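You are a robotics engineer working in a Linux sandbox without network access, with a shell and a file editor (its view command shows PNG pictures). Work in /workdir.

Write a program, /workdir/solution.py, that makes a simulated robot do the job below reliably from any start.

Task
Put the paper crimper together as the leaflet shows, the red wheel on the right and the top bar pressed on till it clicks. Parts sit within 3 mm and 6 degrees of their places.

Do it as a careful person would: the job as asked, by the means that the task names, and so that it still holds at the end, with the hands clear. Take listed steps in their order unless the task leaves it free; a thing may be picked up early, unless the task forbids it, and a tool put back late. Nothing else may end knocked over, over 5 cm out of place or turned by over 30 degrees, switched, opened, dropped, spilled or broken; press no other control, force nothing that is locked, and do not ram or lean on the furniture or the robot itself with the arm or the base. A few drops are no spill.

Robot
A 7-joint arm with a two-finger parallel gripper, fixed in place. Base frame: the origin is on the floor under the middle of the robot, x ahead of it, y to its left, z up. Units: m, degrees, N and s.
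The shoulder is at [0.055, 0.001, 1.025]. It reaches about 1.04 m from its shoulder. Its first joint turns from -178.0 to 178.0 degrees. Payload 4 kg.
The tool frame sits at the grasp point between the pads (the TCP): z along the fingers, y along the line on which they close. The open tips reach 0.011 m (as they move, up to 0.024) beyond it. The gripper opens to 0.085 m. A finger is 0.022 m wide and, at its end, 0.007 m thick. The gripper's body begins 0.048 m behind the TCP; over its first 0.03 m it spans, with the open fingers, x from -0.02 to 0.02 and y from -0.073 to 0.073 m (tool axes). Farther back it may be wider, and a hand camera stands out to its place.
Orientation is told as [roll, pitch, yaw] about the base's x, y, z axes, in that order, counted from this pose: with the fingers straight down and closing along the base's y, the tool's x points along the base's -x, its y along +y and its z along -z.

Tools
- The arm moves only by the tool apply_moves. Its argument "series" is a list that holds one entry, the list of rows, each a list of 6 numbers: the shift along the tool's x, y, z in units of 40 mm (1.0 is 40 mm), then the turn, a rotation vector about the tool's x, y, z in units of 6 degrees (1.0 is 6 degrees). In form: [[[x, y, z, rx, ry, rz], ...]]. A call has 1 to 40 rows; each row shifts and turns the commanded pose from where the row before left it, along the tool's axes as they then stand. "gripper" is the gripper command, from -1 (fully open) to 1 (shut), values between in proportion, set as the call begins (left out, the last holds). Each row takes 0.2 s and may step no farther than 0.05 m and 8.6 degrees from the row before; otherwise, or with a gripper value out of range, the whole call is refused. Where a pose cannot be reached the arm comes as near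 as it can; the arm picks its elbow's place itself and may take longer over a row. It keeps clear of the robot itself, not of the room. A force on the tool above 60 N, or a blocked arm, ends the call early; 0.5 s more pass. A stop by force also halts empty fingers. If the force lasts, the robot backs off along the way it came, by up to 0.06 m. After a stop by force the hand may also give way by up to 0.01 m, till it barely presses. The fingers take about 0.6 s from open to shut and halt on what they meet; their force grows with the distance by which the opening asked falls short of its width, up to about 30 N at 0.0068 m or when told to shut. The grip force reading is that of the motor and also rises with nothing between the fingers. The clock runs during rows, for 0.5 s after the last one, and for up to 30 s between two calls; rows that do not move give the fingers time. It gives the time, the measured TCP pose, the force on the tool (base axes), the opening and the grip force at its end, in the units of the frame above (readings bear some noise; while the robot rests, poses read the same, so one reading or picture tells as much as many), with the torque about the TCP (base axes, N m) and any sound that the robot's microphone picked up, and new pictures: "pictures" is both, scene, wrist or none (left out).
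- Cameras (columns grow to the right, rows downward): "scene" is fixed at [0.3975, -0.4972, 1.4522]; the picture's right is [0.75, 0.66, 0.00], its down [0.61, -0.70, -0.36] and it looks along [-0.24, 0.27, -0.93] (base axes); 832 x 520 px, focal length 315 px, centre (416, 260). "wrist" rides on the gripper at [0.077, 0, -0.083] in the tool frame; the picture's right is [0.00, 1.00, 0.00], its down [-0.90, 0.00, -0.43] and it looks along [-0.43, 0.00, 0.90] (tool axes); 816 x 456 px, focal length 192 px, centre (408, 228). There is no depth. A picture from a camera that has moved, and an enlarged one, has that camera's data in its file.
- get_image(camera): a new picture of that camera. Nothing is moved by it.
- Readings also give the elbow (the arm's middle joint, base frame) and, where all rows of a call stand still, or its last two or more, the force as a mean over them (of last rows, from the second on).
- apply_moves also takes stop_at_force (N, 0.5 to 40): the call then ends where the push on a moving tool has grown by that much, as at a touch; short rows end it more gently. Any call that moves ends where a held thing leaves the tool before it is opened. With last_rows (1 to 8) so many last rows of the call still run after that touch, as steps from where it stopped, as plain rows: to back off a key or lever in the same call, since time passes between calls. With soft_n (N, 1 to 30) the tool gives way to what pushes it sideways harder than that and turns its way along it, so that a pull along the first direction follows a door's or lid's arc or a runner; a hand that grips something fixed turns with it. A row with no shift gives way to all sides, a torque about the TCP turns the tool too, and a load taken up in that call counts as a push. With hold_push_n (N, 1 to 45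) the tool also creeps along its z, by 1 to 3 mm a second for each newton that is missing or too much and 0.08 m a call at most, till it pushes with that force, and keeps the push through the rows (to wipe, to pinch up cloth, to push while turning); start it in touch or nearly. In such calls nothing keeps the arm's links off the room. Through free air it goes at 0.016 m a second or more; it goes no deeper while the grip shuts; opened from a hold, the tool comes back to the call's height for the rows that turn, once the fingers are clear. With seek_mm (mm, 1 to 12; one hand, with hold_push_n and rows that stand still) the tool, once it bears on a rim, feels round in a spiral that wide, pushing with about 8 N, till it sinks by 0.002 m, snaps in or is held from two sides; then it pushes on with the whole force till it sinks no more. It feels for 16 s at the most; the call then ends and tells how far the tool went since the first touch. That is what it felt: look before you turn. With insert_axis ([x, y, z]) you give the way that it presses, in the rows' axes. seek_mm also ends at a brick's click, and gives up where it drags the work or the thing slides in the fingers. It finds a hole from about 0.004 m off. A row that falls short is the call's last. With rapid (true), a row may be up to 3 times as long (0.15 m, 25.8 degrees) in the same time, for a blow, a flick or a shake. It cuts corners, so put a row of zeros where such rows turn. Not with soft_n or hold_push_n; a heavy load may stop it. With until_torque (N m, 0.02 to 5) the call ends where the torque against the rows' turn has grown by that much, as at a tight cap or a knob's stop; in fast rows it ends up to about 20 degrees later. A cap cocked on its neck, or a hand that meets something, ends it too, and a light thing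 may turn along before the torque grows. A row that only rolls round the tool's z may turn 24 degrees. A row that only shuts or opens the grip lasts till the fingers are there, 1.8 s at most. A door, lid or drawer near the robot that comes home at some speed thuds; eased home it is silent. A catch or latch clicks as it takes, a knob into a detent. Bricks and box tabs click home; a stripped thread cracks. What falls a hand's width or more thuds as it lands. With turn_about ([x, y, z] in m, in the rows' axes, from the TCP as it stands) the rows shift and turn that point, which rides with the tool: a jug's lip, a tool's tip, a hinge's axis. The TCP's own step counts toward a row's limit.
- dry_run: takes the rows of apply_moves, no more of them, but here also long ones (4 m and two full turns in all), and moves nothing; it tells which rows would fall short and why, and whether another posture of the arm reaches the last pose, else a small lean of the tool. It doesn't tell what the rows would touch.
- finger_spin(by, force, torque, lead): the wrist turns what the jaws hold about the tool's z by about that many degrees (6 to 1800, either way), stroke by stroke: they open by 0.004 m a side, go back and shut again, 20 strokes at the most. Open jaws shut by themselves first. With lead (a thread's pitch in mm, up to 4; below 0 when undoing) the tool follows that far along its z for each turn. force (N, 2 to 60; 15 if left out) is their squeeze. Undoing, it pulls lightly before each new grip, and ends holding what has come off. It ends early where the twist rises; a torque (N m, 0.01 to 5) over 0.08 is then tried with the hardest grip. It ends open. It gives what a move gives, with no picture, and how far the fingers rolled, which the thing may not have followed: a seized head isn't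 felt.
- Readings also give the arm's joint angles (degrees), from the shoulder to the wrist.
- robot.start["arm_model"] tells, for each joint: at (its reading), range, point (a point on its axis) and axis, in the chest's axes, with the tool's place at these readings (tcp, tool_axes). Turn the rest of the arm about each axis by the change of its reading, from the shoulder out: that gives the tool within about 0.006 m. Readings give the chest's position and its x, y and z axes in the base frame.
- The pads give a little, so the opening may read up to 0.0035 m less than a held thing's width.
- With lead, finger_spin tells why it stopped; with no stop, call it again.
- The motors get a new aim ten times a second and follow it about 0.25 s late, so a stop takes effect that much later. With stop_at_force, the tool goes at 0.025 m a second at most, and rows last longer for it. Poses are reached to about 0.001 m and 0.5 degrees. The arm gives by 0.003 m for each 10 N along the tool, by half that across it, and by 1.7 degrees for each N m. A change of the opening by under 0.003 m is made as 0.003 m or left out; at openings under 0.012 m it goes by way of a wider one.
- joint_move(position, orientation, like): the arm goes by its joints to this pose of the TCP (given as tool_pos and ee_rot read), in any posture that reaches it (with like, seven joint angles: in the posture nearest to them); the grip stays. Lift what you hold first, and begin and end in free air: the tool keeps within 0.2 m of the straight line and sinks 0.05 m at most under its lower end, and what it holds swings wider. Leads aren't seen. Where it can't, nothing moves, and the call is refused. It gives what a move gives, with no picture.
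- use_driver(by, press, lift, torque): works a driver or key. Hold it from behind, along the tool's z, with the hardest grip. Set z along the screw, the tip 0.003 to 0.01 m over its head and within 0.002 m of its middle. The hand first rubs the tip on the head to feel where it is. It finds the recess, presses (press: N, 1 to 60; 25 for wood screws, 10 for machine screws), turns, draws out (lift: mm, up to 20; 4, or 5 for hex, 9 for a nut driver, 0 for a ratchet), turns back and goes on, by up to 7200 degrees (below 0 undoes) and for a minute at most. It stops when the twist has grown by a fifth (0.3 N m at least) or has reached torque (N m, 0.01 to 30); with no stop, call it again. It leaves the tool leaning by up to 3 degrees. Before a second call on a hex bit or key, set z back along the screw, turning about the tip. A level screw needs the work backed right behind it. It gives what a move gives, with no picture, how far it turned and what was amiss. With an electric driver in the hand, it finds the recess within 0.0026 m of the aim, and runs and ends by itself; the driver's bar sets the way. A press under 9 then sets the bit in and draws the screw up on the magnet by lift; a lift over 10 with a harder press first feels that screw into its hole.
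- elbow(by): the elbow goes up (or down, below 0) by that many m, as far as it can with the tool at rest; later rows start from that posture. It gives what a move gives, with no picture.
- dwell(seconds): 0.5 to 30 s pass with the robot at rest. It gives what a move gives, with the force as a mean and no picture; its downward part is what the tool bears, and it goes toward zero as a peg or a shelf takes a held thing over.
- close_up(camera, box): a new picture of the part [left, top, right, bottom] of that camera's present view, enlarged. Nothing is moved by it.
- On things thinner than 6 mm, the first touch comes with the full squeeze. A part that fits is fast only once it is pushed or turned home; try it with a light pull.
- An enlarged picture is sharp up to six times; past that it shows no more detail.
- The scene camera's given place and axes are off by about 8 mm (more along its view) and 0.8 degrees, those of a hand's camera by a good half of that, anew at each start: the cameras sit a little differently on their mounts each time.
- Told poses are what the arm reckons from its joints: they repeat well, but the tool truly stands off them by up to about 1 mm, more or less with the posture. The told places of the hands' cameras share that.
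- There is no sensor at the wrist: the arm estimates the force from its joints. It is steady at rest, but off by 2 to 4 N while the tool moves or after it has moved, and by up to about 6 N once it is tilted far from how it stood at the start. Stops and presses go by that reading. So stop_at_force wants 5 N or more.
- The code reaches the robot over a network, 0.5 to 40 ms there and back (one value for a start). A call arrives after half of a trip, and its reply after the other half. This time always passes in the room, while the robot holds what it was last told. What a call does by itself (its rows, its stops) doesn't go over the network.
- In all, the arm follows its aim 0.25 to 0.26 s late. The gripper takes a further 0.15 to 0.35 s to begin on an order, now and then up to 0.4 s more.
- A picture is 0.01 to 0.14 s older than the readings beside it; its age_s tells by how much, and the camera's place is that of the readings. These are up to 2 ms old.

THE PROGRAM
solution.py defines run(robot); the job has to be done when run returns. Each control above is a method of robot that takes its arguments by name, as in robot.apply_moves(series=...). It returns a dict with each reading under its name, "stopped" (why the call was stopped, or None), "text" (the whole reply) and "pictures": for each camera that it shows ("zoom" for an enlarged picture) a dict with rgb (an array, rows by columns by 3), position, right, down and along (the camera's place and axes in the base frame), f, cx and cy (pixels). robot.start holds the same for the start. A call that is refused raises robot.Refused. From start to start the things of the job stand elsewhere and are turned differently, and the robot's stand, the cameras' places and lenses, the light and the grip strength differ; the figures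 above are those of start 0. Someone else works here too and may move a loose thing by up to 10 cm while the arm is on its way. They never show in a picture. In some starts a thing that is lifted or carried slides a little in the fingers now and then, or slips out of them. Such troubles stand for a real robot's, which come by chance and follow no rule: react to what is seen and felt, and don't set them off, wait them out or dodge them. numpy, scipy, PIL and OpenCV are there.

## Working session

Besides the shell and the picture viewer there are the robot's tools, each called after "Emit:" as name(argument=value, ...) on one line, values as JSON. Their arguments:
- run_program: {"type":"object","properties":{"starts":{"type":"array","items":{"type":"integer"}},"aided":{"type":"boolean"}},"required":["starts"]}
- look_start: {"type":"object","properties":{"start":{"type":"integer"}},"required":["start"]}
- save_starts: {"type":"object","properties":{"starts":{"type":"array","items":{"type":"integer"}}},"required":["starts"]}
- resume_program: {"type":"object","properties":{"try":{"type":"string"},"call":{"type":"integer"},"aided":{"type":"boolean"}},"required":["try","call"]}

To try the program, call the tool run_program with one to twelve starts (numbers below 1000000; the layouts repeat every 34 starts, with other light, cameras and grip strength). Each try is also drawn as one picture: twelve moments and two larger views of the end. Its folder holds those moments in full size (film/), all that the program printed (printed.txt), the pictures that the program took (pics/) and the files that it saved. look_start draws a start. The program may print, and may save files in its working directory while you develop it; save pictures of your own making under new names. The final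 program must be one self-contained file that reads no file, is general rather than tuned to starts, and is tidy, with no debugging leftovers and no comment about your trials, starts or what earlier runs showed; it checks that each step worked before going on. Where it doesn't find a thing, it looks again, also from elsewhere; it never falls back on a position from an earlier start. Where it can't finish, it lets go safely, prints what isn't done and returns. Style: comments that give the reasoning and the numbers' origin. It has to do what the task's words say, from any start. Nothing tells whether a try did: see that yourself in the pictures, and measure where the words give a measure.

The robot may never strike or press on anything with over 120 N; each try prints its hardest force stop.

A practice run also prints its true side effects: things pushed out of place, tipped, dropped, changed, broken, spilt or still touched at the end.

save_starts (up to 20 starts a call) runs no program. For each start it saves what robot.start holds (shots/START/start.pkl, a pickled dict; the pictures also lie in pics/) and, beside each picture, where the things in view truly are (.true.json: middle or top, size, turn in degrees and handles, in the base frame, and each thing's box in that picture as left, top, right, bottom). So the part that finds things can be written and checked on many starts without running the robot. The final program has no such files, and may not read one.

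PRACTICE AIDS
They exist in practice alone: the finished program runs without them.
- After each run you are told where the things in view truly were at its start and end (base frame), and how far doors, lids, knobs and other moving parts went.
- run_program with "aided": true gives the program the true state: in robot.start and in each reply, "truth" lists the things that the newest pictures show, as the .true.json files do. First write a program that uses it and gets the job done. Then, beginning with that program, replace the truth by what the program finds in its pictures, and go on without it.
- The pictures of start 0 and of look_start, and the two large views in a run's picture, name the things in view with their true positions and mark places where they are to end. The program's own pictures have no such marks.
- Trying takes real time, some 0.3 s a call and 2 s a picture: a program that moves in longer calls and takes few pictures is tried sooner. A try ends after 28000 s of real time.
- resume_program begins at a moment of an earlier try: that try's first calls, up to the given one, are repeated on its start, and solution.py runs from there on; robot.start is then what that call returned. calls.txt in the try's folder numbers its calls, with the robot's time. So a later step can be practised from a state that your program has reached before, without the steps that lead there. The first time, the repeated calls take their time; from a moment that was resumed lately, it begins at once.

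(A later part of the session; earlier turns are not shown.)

```bash
cd /workdir; cat src/30_fit.py src/40_find.py
```

```text
# ---------------------------------------------------------------------------
# Fitting shapes to the edges in pictures
# ---------------------------------------------------------------------------

class View:
    """A picture with its camera's pose; `camera` is the told pose, put right by the mount's error."""

    def __init__(self, picture, mount=np.zeros(6), tool=None, gap=None):
        axes = np.stack([picture["right"], picture["down"], picture["along"]], 1)
        self.told = pose(picture["position"], Rotation.from_matrix(axes).as_matrix())
        self.camera = nudged(self.told, mount)
        self.f = float(picture["f"])
        # Told pixels count from the picture's corner, array indices from the first pixel's middle.
        self.centre = np.array([picture["cx"], picture["cy"]], float) - 0.5
        self.rgb = cv2.GaussianBlur(np.asarray(picture["rgb"], np.float32), (0, 0), 0.7)
        self.size = np.array(self.rgb.shape[1::-1])
        self.fingers = [] if tool is None else [(hand(gap, whole=False), tool)]
        self.tool = tool

    @property
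    def eye(self):
        return self.camera[:3, 3]

    def project(self, points, camera=None):
        q = apply(inv(self.camera if camera is None else camera), points)
        return q[..., :2] / np.maximum(q[..., 2:], 1e-4) * self.f + self.centre

    def rays(self, pixels):
        d = (np.asarray(pixels, float) - self.centre) / self.f
        return np.concatenate([d, np.ones(d.shape[:-1] + (1,))], -1) @ self.camera[:3, :3].T

    def on_level(self, pixels, z):
        d = self.rays(pixels)
        return self.eye + d * (z - self.eye[2]) / np.minimum(d[..., 2:], -1e-3)

    def ground(self, z):
        """For every pixel, the point that it shows on that level."""
        return self.on_level(np.stack(np.meshgrid(*map(np.arange, self.size)), -1), z)

    def inside(self, pixels, margin=2):
        return np.all((pixels >= margin) & (pixels <= self.size - 1 - margin), axis=-1)

    def sample(self, pixels, image=None):
        image = self.rgb if image is None else image
        flat = pixels.reshape(-1, 2).astype(np.float32)
        # cv2.remap takes under 32767 rows and columns.
        grid = np.resize(flat, (len(flat) // 1000 + 1, 1000, 2))
        values = cv2.remap(image, grid, None, cv2.INTER_LINEAR, borderMode=cv2.BORDER_REPLICATE)
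        return values.reshape((-1,) + image.shape[2:])[:len(flat)].reshape(pixels.shape[:-1] + image.shape[2:])

    def hidden(self, points, blockers):
        out = np.zeros(len(points), bool)
        for shape, T in [*blockers, *self.fingers]:
            back = inv(T)
            out |= shape.hides(apply(back, points), apply(back, self.eye))
        return out

    def edges_of(self, shape, T, blockers=()):
        """The shape's edge points that show here: their indices, pixels, and normals in the picture."""
        index = shape.facing(apply(inv(T), self.eye))
        index = index[self.inside(self.project(apply(T, shape.P[index])), 4)]
        world = apply(T, shape.P[index])
        index = index[~self.hidden(world + 0.3 * MM * unit(self.eye - world), blockers)]
        at = self.project(apply(T, shape.P[index]))
        along = unit(self.project(apply(T, shape.P[index] + 0.1 * MM * shape.T[index])) - at)
        return index, at, np.c_[-along[:, 1], along[:, 0]]

    def find_edges(self, at, normal, reach):
        """For each point, how far along its normal the likeliest edge lies (pixels), and its strength."""
        s = np.arange(-int(reach) - 3, int(reach) + 4)
        along = np.c_[normal[:, 1], -normal[:, 0]]
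        grid = (at[:, None, None] + s[None, :, None, None] * normal[:, None, None]
                + np.arange(-2, 3)[None, None, :, None] * along[:, None, None])
        profile = self.sample(grid).mean(2)
        slope = np.linalg.norm(profile[:, 2:] - profile[:, :-2], axis=2) / 2
        before, peak, after = slope[:, :-2], slope[:, 1:-1], slope[:, 2:]
        place = s[2:-2] + 0.5 * (before - after) / np.minimum(before - 2 * peak + after, -1e-6)
        # Grain alone gives slopes of up to about 2 grey levels a pixel.
        is_edge = (peak >= before) & (peak > after) & (peak > 2.0)
        merit = np.where(is_edge, np.sqrt(peak) * np.exp(-(np.clip(place / reach, -5, 5)) ** 2), 0)
        best = merit.argmax(1)
        rows = np.arange(len(at))
        found = merit[rows, best] > 0
        return np.where(found, place[rows, best], 0), np.where(found, peak[rows, best], 0)


class Sighting:
    """One shape in one view; `place` gives the shape's pose from the numbers being fitted."""

    def __init__(self, view, shape, place, blockers=(), camera=None):
        self.view, self.shape, self.place, self.blockers = view, shape, place, blockers
        self.camera = camera or (lambda x: view.camera)

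    def match(self, x, reach):
        """Pairs the shape's edge points with edges in the picture up to `reach` metres off."""
        view, T = self.view, self.place(x)
        view.camera = self.camera(x)
        index, at, self.normal = view.edges_of(self.shape, T, self.blockers)
        self.points = self.shape.P[index]
        middle = apply(T, self.points.mean(0) if len(index) else np.zeros(3))
        self.scale = view.f / max(apply(inv(view.camera), middle)[2], 0.05)
        self.reach = max(1.5, reach * self.scale)
        offset, self.strength = view.find_edges(at, self.normal, self.reach)
        self.target = at + offset[:, None] * self.normal
        # A crease between two faces is faint, and from afar the outline beside it is taken for it.
        crease = self.shape.is_crease(index, apply(inv(T), view.eye))
        self.trust = np.minimum(self.strength / 8, 1) * np.where(crease & (reach > 0.8 * MM), 0.15, 1)

    def misses(self, x):
        at = self.view.project(apply(self.place(x), self.points), self.camera(x))
        return np.sum((at - self.target) * self.normal, 1)

    def share(self, x):
        """The share of edge points that have an edge within 0.3 mm (or 0.8 pixels).

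        A long shape's sides fit as well when it is shifted along them, so the edges across count as much as they.
        """
        agree = (self.strength > 0) & (np.abs(self.misses(x)) < max(0.8, 0.3 * MM * self.scale))
        twice = (self.normal @ (1, 1j)) ** 2
        across = (twice * twice.mean().conjugate()).real < 0
        return (agree[across].mean() + agree[~across].mean()) / 2 if 8 < across.sum() < len(across) else agree.mean()


def fit(sightings, x, spread, reaches, prior=None):
    """Moves the numbers x till the shapes' edges lie on the pictures' edges.

    `spread` tells how far each number is expected to lie from `prior` (its first value if not given).
    `reaches` (mm) narrow the search round by round. Returns x and the share of edge points that agree.
    """
    x = np.array(x, float)
    prior = x.copy() if prior is None else prior
    for reach in reaches:
        for s in sightings:
            s.match(x, reach * MM)
        seen = [s for s in sightings if len(s.points)]
        if not seen:
            return x, 0.0
        for _ in range(3):
            H = np.diag(1 / spread ** 2)
            g = (x - prior) / spread ** 2
            for s in seen:
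                r = s.misses(x)
                J = np.stack([s.misses(x + 1e-6 * e) - r for e in np.eye(len(x))], 1) / 1e-6
                # Points on one edge err together: a sighting counts as 60 points of half a pixel at most.
                w = s.trust / (1 + (r / max(0.5, s.reach / 3)) ** 2) ** 2
                w *= min(1, 60 / len(r)) / max(0.5, s.reach / 6) ** 2
                H += J.T @ (w[:, None] * J)
                g += J.T @ (w * r)
            x -= np.linalg.solve(H, g)
    return x, float(np.average([s.share(x) for s in seen], weights=[len(s.points) for s in seen]))


# ---------------------------------------------------------------------------
# Finding things: colour says about where, the outline says how they lie
# ---------------------------------------------------------------------------

def ramp(value, low, high):
    return np.clip((value - low) / (high - low), 0, 1).astype(np.float32)


def hue_sat_val(rgb):
    hue, sat, val = cv2.split(cv2.cvtColor(np.maximum(rgb, 1e-3).astype(np.float32), cv2.COLOR_RGB2HSV))
    return (hue + 60) % 360 - 60, sat, val


def green(rgb):
    """The frame's paint; the band is wide, since it is sought before the light's colour is known."""
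    hue, sat, val = hue_sat_val(rgb)
    return ramp(hue, 65, 80) * ramp(hue, 168, 158) * ramp(sat, 0.08, 0.16) * ramp(val, 12, 24)


def colour_maps(view, white, level):
    """Maps from 0 to 1 of the kit's materials, with the light's colour (`white`) taken out.

    Brass has a hue of 39 to 45 degrees, more where glare clips the red; the woods have 15 to 33.
    The bar is 0.4 to 0.6 times as bright as the table. Steel is as grey as the table, but the flutes ripple.
    """
    hue, sat, val = hue_sat_val(view.rgb / white)
    per_metre = view.f / (view.eye[2] - level)
    grey = ramp(sat, 0.25, 0.15)
    table = np.percentile(val[grey >= grey.mean()], 75)
    glare = ramp(view.rgb[..., 0], 235, 250) * ramp(sat, 0.08, 0.16)
    shaded_brass = ramp(hue, 26, 30) * ramp(sat, 0.62, 0.7)
    ripple = grey * ramp(np.abs(val / cv2.GaussianBlur(val, (0, 0), 1.5 * MM * per_metre) - 1), 0.01, 0.04)
    return {"brass": np.maximum(ramp(hue, 35, 38.5) * np.maximum(ramp(sat, 0.4, 0.55), glare), shaded_brass) * ramp(hue, 100, 90),
            "wood": ramp(hue, 8, 13) * ramp(hue, 38.5, 35) * ramp(sat, 0.2, 0.3),
            "red": ramp(hue, 14, 9) * ramp(hue, -25, -15) * ramp(sat, 0.35, 0.5),
            "black": grey * ramp(val / table, 0.85, 0.6),
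            "steel": grey * ramp(cv2.GaussianBlur(ripple, (0, 0), 2 * MM * per_metre), 0.25, 0.55)}


def peaks(image, size, apart, count):
    """The pixels (column, row) where a square of that size is fullest, and at least a third full."""
    mean = ndimage.uniform_filter(image, max(3, int(size)))
    # The wider mean picks the middle of a patch that is full all over.
    merit = np.where(mean > 0.33, mean + ndimage.uniform_filter(image, max(3, int(2 * size))), 0)
    found = []
    while len(found) < count and merit.max() > 0:
        at = np.unravel_index(merit.argmax(), merit.shape)[::-1]
        found.append(np.array(at, float))
        cv2.circle(merit, tuple(map(int, at)), int(apart), 0, -1)
    return found


def silhouette(view, shape, T, size=None, scale=1.0, corner=0.0):
    """The shape filled in, in the view's pixels times `scale`, counted from `corner`."""
    image = np.zeros(tuple(view.size[::-1] if size is None else size[::-1]), np.uint8)
    for piece in shape.pieces:
        world = apply(T, piece)
        if apply(inv(view.camera), world)[:, 2].min() > 0.005:
            at = (view.project(world) + 0.5) * scale - 0.5 - corner
            cv2.fillConvexPoly(image, cv2.convexHull(np.round(at * 16).astype(np.int32)), 1, shift=4)
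    return image


def search(view, colour, shape, guesses, radius):
    """Slides the shape over the picture from each guessed pose, up to `radius` along the level.

    A place scores by the colour map inside the outline less that just outside, plus how well the
    picture's edges run along the shape's. Returns (score, pose) for each guess, the best first.
    """
    middle = shape.corners.mean(0)
    per_metre = view.f / apply(inv(view.camera), apply(guesses[0], middle))[2]
    # The shape is made about 70 pixels long, so that guesses 6 degrees apart leave it 2 pixels off at most.
    scale = min(1.0, 70 / (np.linalg.norm(np.ptp(shape.corners, axis=0)) * per_metre))
    rgb, colour = (cv2.resize(image, None, fx=scale, fy=scale, interpolation=cv2.INTER_AREA)
                   for image in (view.rgb, colour))
    gx, gy = cv2.Sobel(rgb, -1, 1, 0, scale=1 / 8), cv2.Sobel(rgb, -1, 0, 1, scale=1 / 8)
    # Twice the edge's angle, so that light-to-dark and dark-to-light count alike.
    energy = (gx * gx + gy * gy).sum(2) + 4.0 ** 2
    twice = cv2.GaussianBlur(np.dstack([(gx * gx - gy * gy).sum(2), 2 * (gx * gy).sum(2)]) / energy[..., None], (0, 0), 1)
    slide = int(np.ceil(radius * per_metre * scale))
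    pad = slide + 160
    maps = cv2.copyMakeBorder(np.dstack([colour, twice]), pad, pad, pad, pad, cv2.BORDER_CONSTANT)
    found = []
    for T in guesses:
        outline = (view.project(apply(T, shape.corners)) + 0.5) * scale - 0.5
        corner = np.floor(outline.min(0)).astype(int) - 5
        size = np.ceil(outline.max(0)).astype(int) + 6 - corner
        low, high = corner + pad - slide, corner + pad + slide + size
        _, at, normal = view.edges_of(shape, T)
        if len(at) < 10 or low.min() < 0 or np.any(high > maps.shape[1::-1]):
            continue
        filled = silhouette(view, shape, T, size, scale, corner)
        ring = cv2.dilate(filled, np.ones((9, 9), np.uint8)) - filled
        template = np.zeros(filled.shape + (3,), np.float32)
        template[..., 0] = filled / filled.sum() - ring / ring.sum()
        u, v = np.round((at + 0.5) * scale - 0.5 - corner).astype(int).T
        np.add.at(template, (v, u, 1), (normal[:, 0] ** 2 - normal[:, 1] ** 2) / len(at))
        np.add.at(template, (v, u, 2), 2 * normal[:, 0] * normal[:, 1] / len(at))
        scores = cv2.matchTemplate(maps[low[1]:high[1], low[0]:high[0]], template, cv2.TM_CCORR)
        _, score, _, best = cv2.minMaxLoc(scores)
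        was = apply(T, middle)
        now = view.on_level(view.project(was) + (np.array(best) - slide) / scale, was[2])
        found.append((score, shifted(T, now - was)))
    return sorted(found, key=lambda pair: -pair[0])


def turned_about_up(T, degrees, about):
    R = rot("z", degrees)
    return pose(about - R @ about, R) @ T


def fit_lying(views, shape, T, reaches, blockers=(), slide=0.02, spin=15.0, sink=0.7 * MM, tilt=0.001):
    """Fits a shape that rests on something; the last four tell how far off T is likely to be (m and degrees)."""
    about = apply(T, shape.corners.mean(0))

    def place(x):
        return pose(about + x[:3], Rotation.from_rotvec(x[3:]).as_matrix()) @ shifted(T, -about)

    x, share = fit([Sighting(view, shape, place, blockers) for view in views],
                   np.zeros(6), np.r_[slide, slide, sink, np.radians([tilt, tilt, spin])], reaches)
    return place(x), share


Find = collections.namedtuple("Find", "merit edges colour seen pose")


def appraise(view, colour, shape, T, edges, blockers):
    """Adds to the share of edges that agree how much of the shape shows, and how much of that has its colour."""
    v, u = np.nonzero(silhouette(view, shape, T)[::3, ::3])
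    pixels = 3.0 * np.c_[u, v]
    depth = apply(inv(view.camera) @ T, shape.corners.mean(0))[2]
    pixels = pixels[~view.hidden(view.eye + view.rays(pixels) * depth, blockers)]
    coloured = float(view.sample(pixels, colour).mean()) if len(pixels) > 10 else 0.0
    seen = len(view.edges_of(shape, T, blockers)[0]) / max(1, len(shape.facing(apply(inv(T), view.eye))))
    return Find(edges + 0.5 * coloured + 0.3 * seen, edges, coloured, seen, T)


def plausible(find):
    """On the right thing half the edges or more agree; on a wrong one edges or colour fall well short."""
    return find.edges > 0.35 and find.colour > 0.5 and find.edges + find.colour > 1.15 and find.seen > 0.3


def spun(stance, mark, at, turn):
    """Poses in this stance, every 6 degrees round the upright, with the point `mark` over `at`."""
    poses = [turned_about_up(stance, yaw, np.zeros(3)) for yaw in range(0, turn, 6)]
    return [shifted(T, (at - apply(T, mark)) * (1, 1, 0)) for T in poses]


def settle(shots, shape, T, blockers=(), **freedom):
    """The Find that a guessed pose leads to; `shots` are views, each with its map of the shape's colour."""
    size = np.linalg.norm(np.ptp(shape.corners, axis=0)) / MM
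    T, edges = fit_lying([view for view, _ in shots], shape, T, [max(2, size / 25), max(1.5, size / 50), 1, 0.6],
                         blockers, **freedom)
    finds = [appraise(view, colour, shape, T, edges, blockers) for view, colour in shots]
    return Find(*np.average([find[:4] for find in finds], 0, [find.seen + 0.01 for find in finds]), T)


def locate(shots, shape, guesses, radius, blockers=(), tries=4, **freedom):
    """Finds of a shape within `radius` of the guessed poses, the best first; it is sought in the first shot."""
    ranked = search(*shots[0], shape, guesses, radius)
    tried = []
    for score, T in ranked:
        if len(tried) == tries or score < 0.7 * ranked[0][0]:
            break
        if all(angle_between(T, other) > 15 or abs(T[2, 3] - other[2, 3]) > 5 * MM for other in tried):
            tried.append(T)
    return sorted((settle(shots, shape, T, blockers, **freedom) for T in tried), key=lambda find: -find.merit)


def meeting_point(shots, near, width):
    """Where the views' patches of a colour meet in space, within 8 cm of a point on the table."""
    line = np.arange(-0.08, 0.081, 0.004)
    grid = near + np.stack(np.meshgrid(line, line, np.arange(0.002, 0.13, 0.004)), -1)
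    votes = np.sort([view.sample(view.project(grid), colour) * view.inside(view.project(grid)) for view, colour in shots], 0)
    # The thing may be hidden in one of the views, so the lowest vote counts for little.
    votes = ndimage.uniform_filter(votes[-2] + 0.5 * votes[0], max(3, int(width / 0.008)), mode="constant")
    patches, _ = ndimage.label(votes >= 0.7 * votes.max())
    return grid[patches == patches.flat[votes.argmax()]].mean(0)


def calibrate(views, frames):
    """The error of the camera's mount and the frame's pose, from the frame as located in each view alone."""
    # The task gives the mount's error as about 5 mm and half a degree.
    spread = np.r_[[5 * MM] * 3, [0.01] * 3, [0.02] * 3, 0.05]
    seen = [view.project(apply(T, FRAME.corners[::8])) for view, T in zip(views, frames)]

    def place(x):
        return nudged(frames[0], np.r_[x[6:9], 0, 0, x[9]])

    def misses(x):
        at = [view.project(apply(place(x), FRAME.corners[::8]), nudged(view.told, x[:6])) for view in views]
        return np.r_[x / spread, (np.array(at) - seen).ravel() / 10]

    x = least_squares(misses, np.zeros(10), x_scale=spread).x
    sightings = [Sighting(view, FRAME, place, camera=lambda x, told=view.told: nudged(told, x[:6])) for view in views]
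    x, edges = fit(sightings, x, spread, [3, 2, 1.5, 1, 0.7, 0.5], prior=np.zeros(10))
    return x[:6], place(x), edges


def straight_edge(view, frame, bearing, start, span, askew):
    """Going out from the frame on a bearing, the first long straight edge: (a point, the outward normal) or None.

    It has to run along three quarters of `span`, more than any part is long.
    """
    along, out = np.arange(*span, 0.004), np.arange(start, 0.6, 0.002)
    grid = np.stack([*np.meshgrid(out, along, indexing="ij"), np.zeros((len(out), len(along)))], -1)
    fingers = cv2.dilate(silhouette(view, *view.fingers[0]), np.ones((15, 15), np.uint8))
    turns = [frame @ pose(R=rot("z", bearing + a)) for a in np.arange(-askew, askew + 0.1, 0.75)]
    contrast = []
    for T in turns:
        at = view.project(apply(T, grid))
        shade = np.log(view.sample(at) + 5)
        shows = view.inside(at) & (view.sample(at, fingers) == 0)
        shows = shows[3:] & shows[:-3]
        change = (shade[3:] - shade[:-3]) * shows[..., None]
        alike = np.sort(np.where(shows, np.sum(change * unit(change.sum(1))[:, None], 2), np.inf), axis=1)
        count = shows.sum(1)
        contrast.append(np.where(count > 0.7 * len(along), alike[np.arange(len(count)), count // 4], 0))
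    best = np.max(contrast, 0)
    # Soft shadows change the light by under 7 % in 6 mm.
    if best.max() < 0.13:
        return None
    first = np.argmax(best >= 0.13)
    row = first + best[first:first + 5].argmax()
    T = turns[np.argmax(contrast, 0)[row]]
    return apply(T, (out[row] + 0.003, 0, 0)), T[:3, 0]
```

```bash
cd /workdir; cat src/50_arm.py src/60_bench.py
```

```text
# ---------------------------------------------------------------------------
# The arm
# ---------------------------------------------------------------------------

FINGERS_DOWN = np.diag([-1.0, 1.0, -1.0])


class GiveUp(Exception):
    """The job cannot be carried on."""


class Setback(Exception):
    """Something is not as it was thought to be: look again and try anew."""


def tool_axes(yaw, pitch=0.0, roll=0.0):
    """Yaw 0 has the camera on the base's -x side; pitch raises the camera and turns its look downward."""
    return rot("z", yaw) @ rot("y", pitch) @ rot("x", roll) @ FINGERS_DOWN


def lean_and_yaw(T):
    """Splits a tool's orientation into a yaw and then a lean (a level rotation vector)."""
    z = T[:3, 2]
    lean = unit(np.cross(-UP, z)) * np.arccos(np.clip(-z[2], -1, 1))
    upright = Rotation.from_rotvec(-lean).as_matrix() @ T[:3, :3]
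    return lean, heading(-upright[:, 0])


class Arm:
    def __init__(self, robot):
        self.robot = robot
        self.sounds = []
        self._read(robot.start)
        self.aim = self.tool.copy()
        self.command = -1.0
        self.mount = np.zeros(6)
        wide = View(robot.start["pictures"]["wrist"])
        self.lens = wide
        self.camera_in_tool = inv(self.tool) @ wide.told
        model = robot.start["arm_model"]
        joints = np.array(model["point"])
        self.shoulder = np.array(robot.start["chest position"]) + joints[1]
        self.upper_arm = np.linalg.norm(joints[3] - joints[1])
        self.forearm = np.linalg.norm(joints[5] - joints[3])
        self.hand_length = np.linalg.norm(np.array(model["tcp"]) - joints[5])

    def _read(self, reply):
        self.reply = reply
        axes = Rotation.from_euler("xyz", reply["ee_rot"], degrees=True).as_matrix() @ FINGERS_DOWN
        self.tool = pose(reply["tool_pos"], axes)
        self.gap = reply["finger_gap"]
        self.sounds += re.findall(r"\w+", str(reply.get("heard") or ""))

    # -- what the arm can reach ---------------------------------------------

    def azimuth(self, point):
        return heading(point - self.shoulder)

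    def outward(self, point):
        return unit((point - self.shoulder) * (1, 1, 0))

    def posture(self, T):
        """With the elbow up: the slack in the arm's stretch (m), the elbow, and the two last joints' angles."""
        z = T[:3, 2]
        to_wrist = T[:3, 3] - self.hand_length * z - self.shoulder
        stretch = np.linalg.norm(to_wrist)
        along = to_wrist / stretch
        cos = np.clip((self.upper_arm ** 2 + stretch ** 2 - self.forearm ** 2) / (2 * self.upper_arm * stretch), -1, 1)
        elbow = self.upper_arm * (cos * along + np.sqrt(1 - cos ** 2) * unit(UP - along * along[2]))
        forearm = unit(to_wrist - elbow)
        y = unit(np.cross(z, forearm))
        twist = np.degrees(np.arctan2(np.cross(T[:3, 1], y) @ z, T[:3, 1] @ y))
        return self.upper_arm + self.forearm - stretch, self.shoulder + elbow, np.degrees(np.arccos(forearm @ z)), twist

    def reaches(self, T, twist_limit=160):
        """Margins from the joints' ends (117 and 175 degrees), from a straight wrist, and from a straight elbow."""
        slack, _, bend, twist = self.posture(T)
        return 0.006 < slack < 0.42 and 15 < bend < 112 and abs(twist) <= twist_limit

    def twist(self, T):
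        """The last joint's angle; near its ends the present pose's sign is taken from the reading."""
        twist = self.posture(T)[3]
        if distance(T, self.aim) < 0.002 and angle_between(T, self.aim) < 1:
            reading = self.reply["joint angles"][6]
            twist = reading + wrap(twist - reading)
        return twist

    def between(self, A, B, step=0.02, turn=6.0):
        """Poses from A to B, on an arc about the shoulder, with the wrist turning the way that avoids its end."""
        (lean_a, yaw_a), (lean_b, yaw_b) = lean_and_yaw(A), lean_and_yaw(B)
        a, b = A[:3, 3] - self.shoulder, B[:3, 3] - self.shoulder
        swing = heading(b) - heading(a)
        expected = self.twist(B) - self.twist(A) + swing
        spin = expected + wrap(yaw_b - yaw_a - expected)
        if distance(A, B) < 0.08 and angle_between(A, B) < 20:
            spin = wrap(spin)
        length = np.linalg.norm([np.radians(swing) * max(np.hypot(*a[:2]), np.hypot(*b[:2])),
                                 np.hypot(*a[:2]) - np.hypot(*b[:2]), a[2] - b[2]])
        count = int(max(1, np.ceil(length / step), np.ceil((abs(spin) + np.degrees(np.linalg.norm(lean_b - lean_a))) / turn)))
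        poses = []
        for s in np.arange(1, count + 1) / count:
            radius = (1 - s) * np.hypot(*a[:2]) + s * np.hypot(*b[:2])
            p = self.shoulder + rot("z", heading(a) + s * swing) @ (radius, 0, (1 - s) * a[2] + s * b[2])
            lean = Rotation.from_rotvec((1 - s) * lean_a + s * lean_b).as_matrix()
            poses.append(pose(p, lean @ tool_axes(yaw_a + s * spin)))
        return poses

    # -- moving --------------------------------------------------------------

    def follow(self, waypoints, step=0.03, turn=8.0, gap=None, **options):
        """Goes through the waypoints; tells whether it came to the last one unhindered.

        Rows count from the commanded pose, so that is tracked here as `aim`.
        """
        poses = [self.aim]
        for waypoint in waypoints:
            poses += self.between(poses[-1], waypoint, step, turn)
        # A last row that stands still lets the arm settle before a picture.
        poses.append(poses[-1])
        if gap is not None:
            self.command = float(np.clip(1 - 2 * gap / FULL_GAP, -1, 1))
        for first in range(0, len(poses) - 1, 40):
            part = poses[first:first + 41]
            rows = [(difference(A, B) / np.repeat([0.04, np.radians(6)], 3)).tolist() for A, B in zip(part, part[1:])]
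            self._read(self.robot.apply_moves(series=[rows], gripper=self.command, **options))
            if self.reply["stopped"] or any(key.startswith("out of reach") for key in self.reply):
                self.aim = self.tool.copy()
                return False
            # Moves end some 0.4 mm off at random; only an error that lasts is worth taking over.
            self.aim = nudged(part[-1], 0.15 * difference(part[-1], self.tool))
        return True

    def swing(self, T):
        """Goes to T by the joints and ends with the elbow up; rows would leave the elbow to drift."""
        _, _, bend, twist = self.posture(T)
        angles = Rotation.from_matrix(T[:3, :3] @ FINGERS_DOWN).as_euler("xyz", degrees=True)
        try:
            self._read(self.robot.joint_move(position=T[:3, 3].tolist(), orientation=angles.tolist(),
                                             like=[self.azimuth(T[:3, 3]), 35, 0, 65, 0, bend, twist]))
            self.aim = self.tool.copy() if self.reply["stopped"] else T
        except self.robot.Refused:
            self.follow([T])

    def set_gap(self, gap):
        """A call of one still row lasts till the fingers are there; a gap of 0 grips as hard as it can."""
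        self.command = float(np.clip(1 - 2 * gap / FULL_GAP, -1, 1))
        self._read(self.robot.apply_moves(series=[[[0.0] * 6]], gripper=self.command))

    # -- looking -------------------------------------------------------------

    def camera_at(self, tool):
        return nudged(tool @ self.camera_in_tool, self.mount)

    def look(self, points=None):
        """A wrist picture, enlarged to hold the given points."""
        if points is None:
            picture = self.robot.get_image(camera="wrist")["pictures"]["wrist"]
        else:
            size = self.lens.size
            at = np.clip(self.lens.project(points, self.camera_at(self.tool)), 0, size)
            # Past six times an enlargement shows no more.
            half = size / 2 * np.clip(np.max((np.ptp(at, axis=0) + 8) / size), 1 / 6, 1)
            middle = np.clip((at.min(0) + at.max(0)) / 2, half, size - half)
            corners = [int(round(c)) for c in (*(middle - half), *(middle + half))]
            picture = self.robot.close_up(camera="wrist", box=corners)["pictures"]["zoom"]
        return View(picture, self.mount, self.tool.copy(), self.gap)

    def viewpoint(self, target, yaw, pitch, away):
        """The tool pose that has the target `away` from the camera, 6 degrees off its axis, clear of the fingers."""
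        R = tool_axes(yaw, pitch)
        sight = self.camera_in_tool[:3, :3] @ rot("x", 6) @ UP
        return pose(target - R @ (self.camera_in_tool[:3, 3] + away * sight), R)


# ---------------------------------------------------------------------------
# What is known of the table and the things on it
# ---------------------------------------------------------------------------

BACK, FRONT, RIGHT, LEFT = 90, -90, 0, 180
HALF_TURN = pose(R=rot("z", 180))


def around(shape, T, margin):
    """Points that enclose the shape with a margin, for framing a picture."""
    return (apply(T, shape.corners)[:, None] + box(*[(-margin, margin)] * 3)).reshape(-1, 3)


class Bench:
    def __init__(self, frame):
        self.frame = frame
        self.white = np.ones(3, np.float32)
        self.edges = {}                                 # the leaflets' foot line and the table's edges
        self.loose = {kind: [] for kind in KINDS}       # poses
        self.spots = {kind: [] for kind in KINDS}       # places on the table that have a kind's colour
        self.fitted = []                                # (kind, pose)
        self.clutter = np.zeros((0, 3))                 # points on things that are not of the kit

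    @property
    def level(self):
        return self.frame[2, 3]

    def things(self, but=None):
        """(shape, pose) of all that is known, but for the thing at that pose."""
        return ([(FRAME, self.frame)] + [(kind.shape, T) for kind, T in self.fitted]
                + [(kind.shape, T) for kind in KINDS for T in self.loose[kind] if T is not but])

    def wanted(self, kind):
        return kind.count - sum(other is kind for other, _ in self.fitted)

    def replace(self, kind, old, new):
        """Notes that a loose thing lies elsewhere; None for `old` adds it, None for `new` takes it away."""
        self.loose[kind] = [T for T in self.loose[kind] if T is not old] + ([] if new is None else [new])

    def margin(self, points):
        """How far points on the table's top lie inside its limits."""
        return np.min([np.full(points.shape[:-1], 1.0)] + [(at - points) @ out for at, out in self.edges.values()], 0)

    # -- seeing --------------------------------------------------------------

    def note_edges(self, view):
        # The frame is screwed on square to the table; the leaflet stands loose.
        for bearing, start, span, askew in ((BACK, 0.044, (-0.15, 0.15), 12), (FRONT, 0.09, (-0.17, 0.17), 1.5),
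                                            (RIGHT, 0.09, (-0.18, 0.05), 1.5), (LEFT, 0.09, (-0.05, 0.18), 1.5)):
            edge = straight_edge(view, self.frame, bearing, start, span, askew)
            if edge is not None:
                self.edges[bearing] = edge

    def note_light(self, view):
        """The grey table fills most of the ground round the frame."""
        x, y = np.meshgrid(np.arange(-0.25, 0.25, 0.005), np.arange(-0.18, 0.04, 0.005))
        at = view.project(apply(self.frame, np.c_[x.ravel(), y.ravel(), np.zeros(x.size)]))
        colours = view.sample(at[view.inside(at)]) + 1
        self.white = np.median(colours / colours.mean(1, keepdims=True), 0)

    def colour_of(self, kind, view):
        maps = colour_maps(view, self.white, self.level)
        return np.max([maps[name] for name in kind.colours], 0)

    def unexplained(self, kind, view):
        """A mask of the view without the fingers and the known things that could be taken for this kind."""
        alike = [other.shape for other in KINDS if set(other.colours) & set(kind.colours)]
        # The rest's wood has the brass's hue where it glares, and its shadows are as dark as the bar.
        alike += [other.shape for other in KINDS[:KINDS.index(kind)] if kind in (BLOCK, BAR)]
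        return 1 - np.max([silhouette(view, shape, T) for shape, T in self.things() if shape in alike]
                          + [silhouette(view, *view.fingers[0])], 0)

    def take_stock(self, views):
        """Finds the loose things anew, as far as they lie the usual way up."""
        for view in views:
            self.note_edges(view)
        self.loose, self.spots = ({kind: [] for kind in KINDS} for _ in range(2))
        on_table = [self.margin(view.ground(self.level)) > 0 for view in views]
        maps = [colour_maps(view, self.white, self.level) for view in views]
        for kind in filter(self.wanted, KINDS):
            finds = [find for shot in zip(views, maps, on_table) for find in self._detect(kind, *shot)]
            for find in sorted(finds, key=lambda find: -find.merit):
                if len(self.loose[kind]) < self.wanted(kind) and not self._overlaps(kind, find.pose):
                    self.loose[kind].append(find.pose)
        self.note_clutter(views)

    def _detect(self, kind, view, maps, on_table):
        free = self.unexplained(kind, view)
        colour = np.max([maps[name] for name in kind.colours], 0) * free
        per_metre = view.f / (view.eye[2] - self.level)
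        length = np.ptp(kind.shape.corners, axis=0).max()
        stance = raised(kind.stances[0], self.level)
        for peak in peaks(maps[kind.colours[0]] * free * on_table, kind.mark_width * per_metre,
                          0.6 * length * per_metre, kind.count + 2):
            spot = view.on_level(peak, apply(stance, kind.mark)[2])
            self.spots[kind].append(spot)
            guesses = spun(stance, kind.mark, spot, 180 if kind.twofold else 360)
            yield from filter(plausible, locate([(view, colour)], kind.shape, guesses, max(0.01, 0.25 * length), self.things()))

    def _overlaps(self, kind, T):
        """Whether a known thing takes up that place; it may be the same one, seen in another view."""
        inside = [np.vstack([shape.skin, [centre for centre, _ in shape.spheres]]) for shape, _ in self.things()]
        return (any(distance(T, U) < 0.015 for U in self.loose[kind])
                or any(kind.shape.clearance(apply(inv(T) @ U, points), 0.0) < -3.5 * MM
                       for points, (_, U) in zip(inside, self.things())))

    def note_clutter(self, views):
        """Coloured patches that no known thing explains are taken to stand 50 mm high."""
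        points = []
        for view in views:
            ground, width = view.ground(self.level), int(0.02 * view.f / (view.eye[2] - self.level))
            known = np.max([silhouette(view, shape, T) for shape, T in self.things() + view.fingers], 0)
            odd = (hue_sat_val(view.rgb / self.white)[1] > 0.3) & ~ndimage.maximum_filter(known, width).astype(bool)
            points.append(ground[ndimage.minimum_filter(odd & (self.margin(ground) > 0.01), width // 3)])
        points = np.vstack(points)
        _, first = np.unique(np.floor(points[:, :2] / 0.008), axis=0, return_index=True)
        self.clutter = np.vstack([points[first] + height * UP for height in (0.005, 0.02, 0.035, 0.05)])

    def identify(self, kind, views, near, seat):
        """The Find of a fallen thing, from close views all round; it may lie any way up, on anything, or in its seat."""
        things, shots, marks = self.things(), [], []
        for view in views:
            free = self.unexplained(kind, view)
            # Where a look-alike stands behind it, the colour speaks neither for the thing nor against it.
            shots.append((view, np.where(free, self.colour_of(kind, view), np.float32(0.4))))
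            marks.append((view, colour_maps(view, self.white, self.level)[kind.colours[0]] * free))
        spot = meeting_point(marks, near * (1, 1, 0) + self.level * UP, kind.mark_width)
        radius = max(0.01, 0.25 * np.ptp(kind.shape.corners, axis=0).max())
        shots.sort(key=lambda shot: shot[0].hidden(spot + box(*[(-0.01, 0.01)] * 3), things).sum())
        loosely = dict(slide=0.01, sink=0.01, tilt=15)
        finds = [settle(shots, kind.shape, seat, things, **loosely)]
        for stance in kind.stances:
            finds += locate(shots, kind.shape, spun(raised(stance, self.level), kind.mark, spot, 360), radius, things)
        best = max(finds, key=lambda find: find.merit)
        if best.edges < 0.75 or best.colour < 0.6:
            guesses = [T for R in kind.tilts() for T in spun(pose(spot - R @ kind.mark, R), kind.mark, spot, 360)]
            for order in (shots, shots[1:] + shots[:1]):
                finds += locate(order, kind.shape, guesses, radius, things, tries=12, **loosely)
            # A pose that is free to tilt always fits a little better.
            best = max(finds, key=lambda find: find.merit + 0.04 * (find is best))
        return best if plausible(best) and not self._overlaps(kind, best.pose) else None

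    def refind(self, kind, T, view):
        """The Find of a loose thing near where it is thought to lie, or None."""
        middle = apply(T, kind.shape.corners.mean(0))
        guesses = [turned_about_up(T, a, middle) for a in range(-12, 13, 6)]
        finds = locate([(view, self.colour_of(kind, view))], kind.shape, guesses, 0.012, self.things(but=T))
        return next(filter(plausible, finds), None)

    def in_hand(self, kind, grip, view):
        """The Find of the held part, or None. Between flat pads it can only slide along them and turn in their plane."""
        colour, things = self.colour_of(kind, view), self.things()
        pads = pose((0, 0, tip_reach(grip.width) - 0.008))

        def place(x):
            return nudged(view.tool @ pads, x) @ inv(pads) @ grip.hold

        def fitted(along, out, turn, freedom):
            spread = np.array([MM * freedom, MM, 0.7 * MM * freedom, 0.01, 0.015 * freedom, 0.01])
            x, edges = fit([Sighting(view, kind.shape, place, things)], [along * MM, 0, out * MM, 0, np.radians(turn), 0],
                           spread, [3, 2, 1.3, 0.8, 0.5], np.zeros(6))
            return appraise(view, colour, kind.shape, place(x), edges, things)

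        best = fitted(0, 0, 0, 1)
        if best.edges < 0.8:
            slid = max((fitted(*start, 8) for start in itertools.product((0, -5, 5), (0, 5, -5, 10), (0, -10, 10, -20, 20, -30, 30))),
                       key=lambda find: find.edges)
            if slid.edges > best.edges + 0.1 or not plausible(best):
                best = slid
        return best if plausible(best) else None

    # -- room to move --------------------------------------------------------

    def obstacles(self, but=None):
        return np.vstack([apply(T, shape.skin) for shape, T in self.things(but)] + [self.clutter])

    def room(self, obstacles, shape, T, enough=0.012):
        """The least distance from a shape to the obstacles' points, the leaflets and any wall beside the table."""
        least = shape.clearance(apply(inv(T), obstacles), enough)
        corners = apply(T, shape.corners)
        for bearing, (at, out) in self.edges.items():
            if bearing != FRONT:
                lean = np.radians(LEAFLET_LEAN if bearing == BACK else 0)
                # These lines are known to some 5 mm only.
                least = min(least, ((at - corners) @ (np.cos(lean) * out - np.sin(lean) * UP)).min() - 0.006)
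        return least

    def over_table(self, shape, T):
        return apply(T, shape.corners)[:, 2].min() - self.level
```

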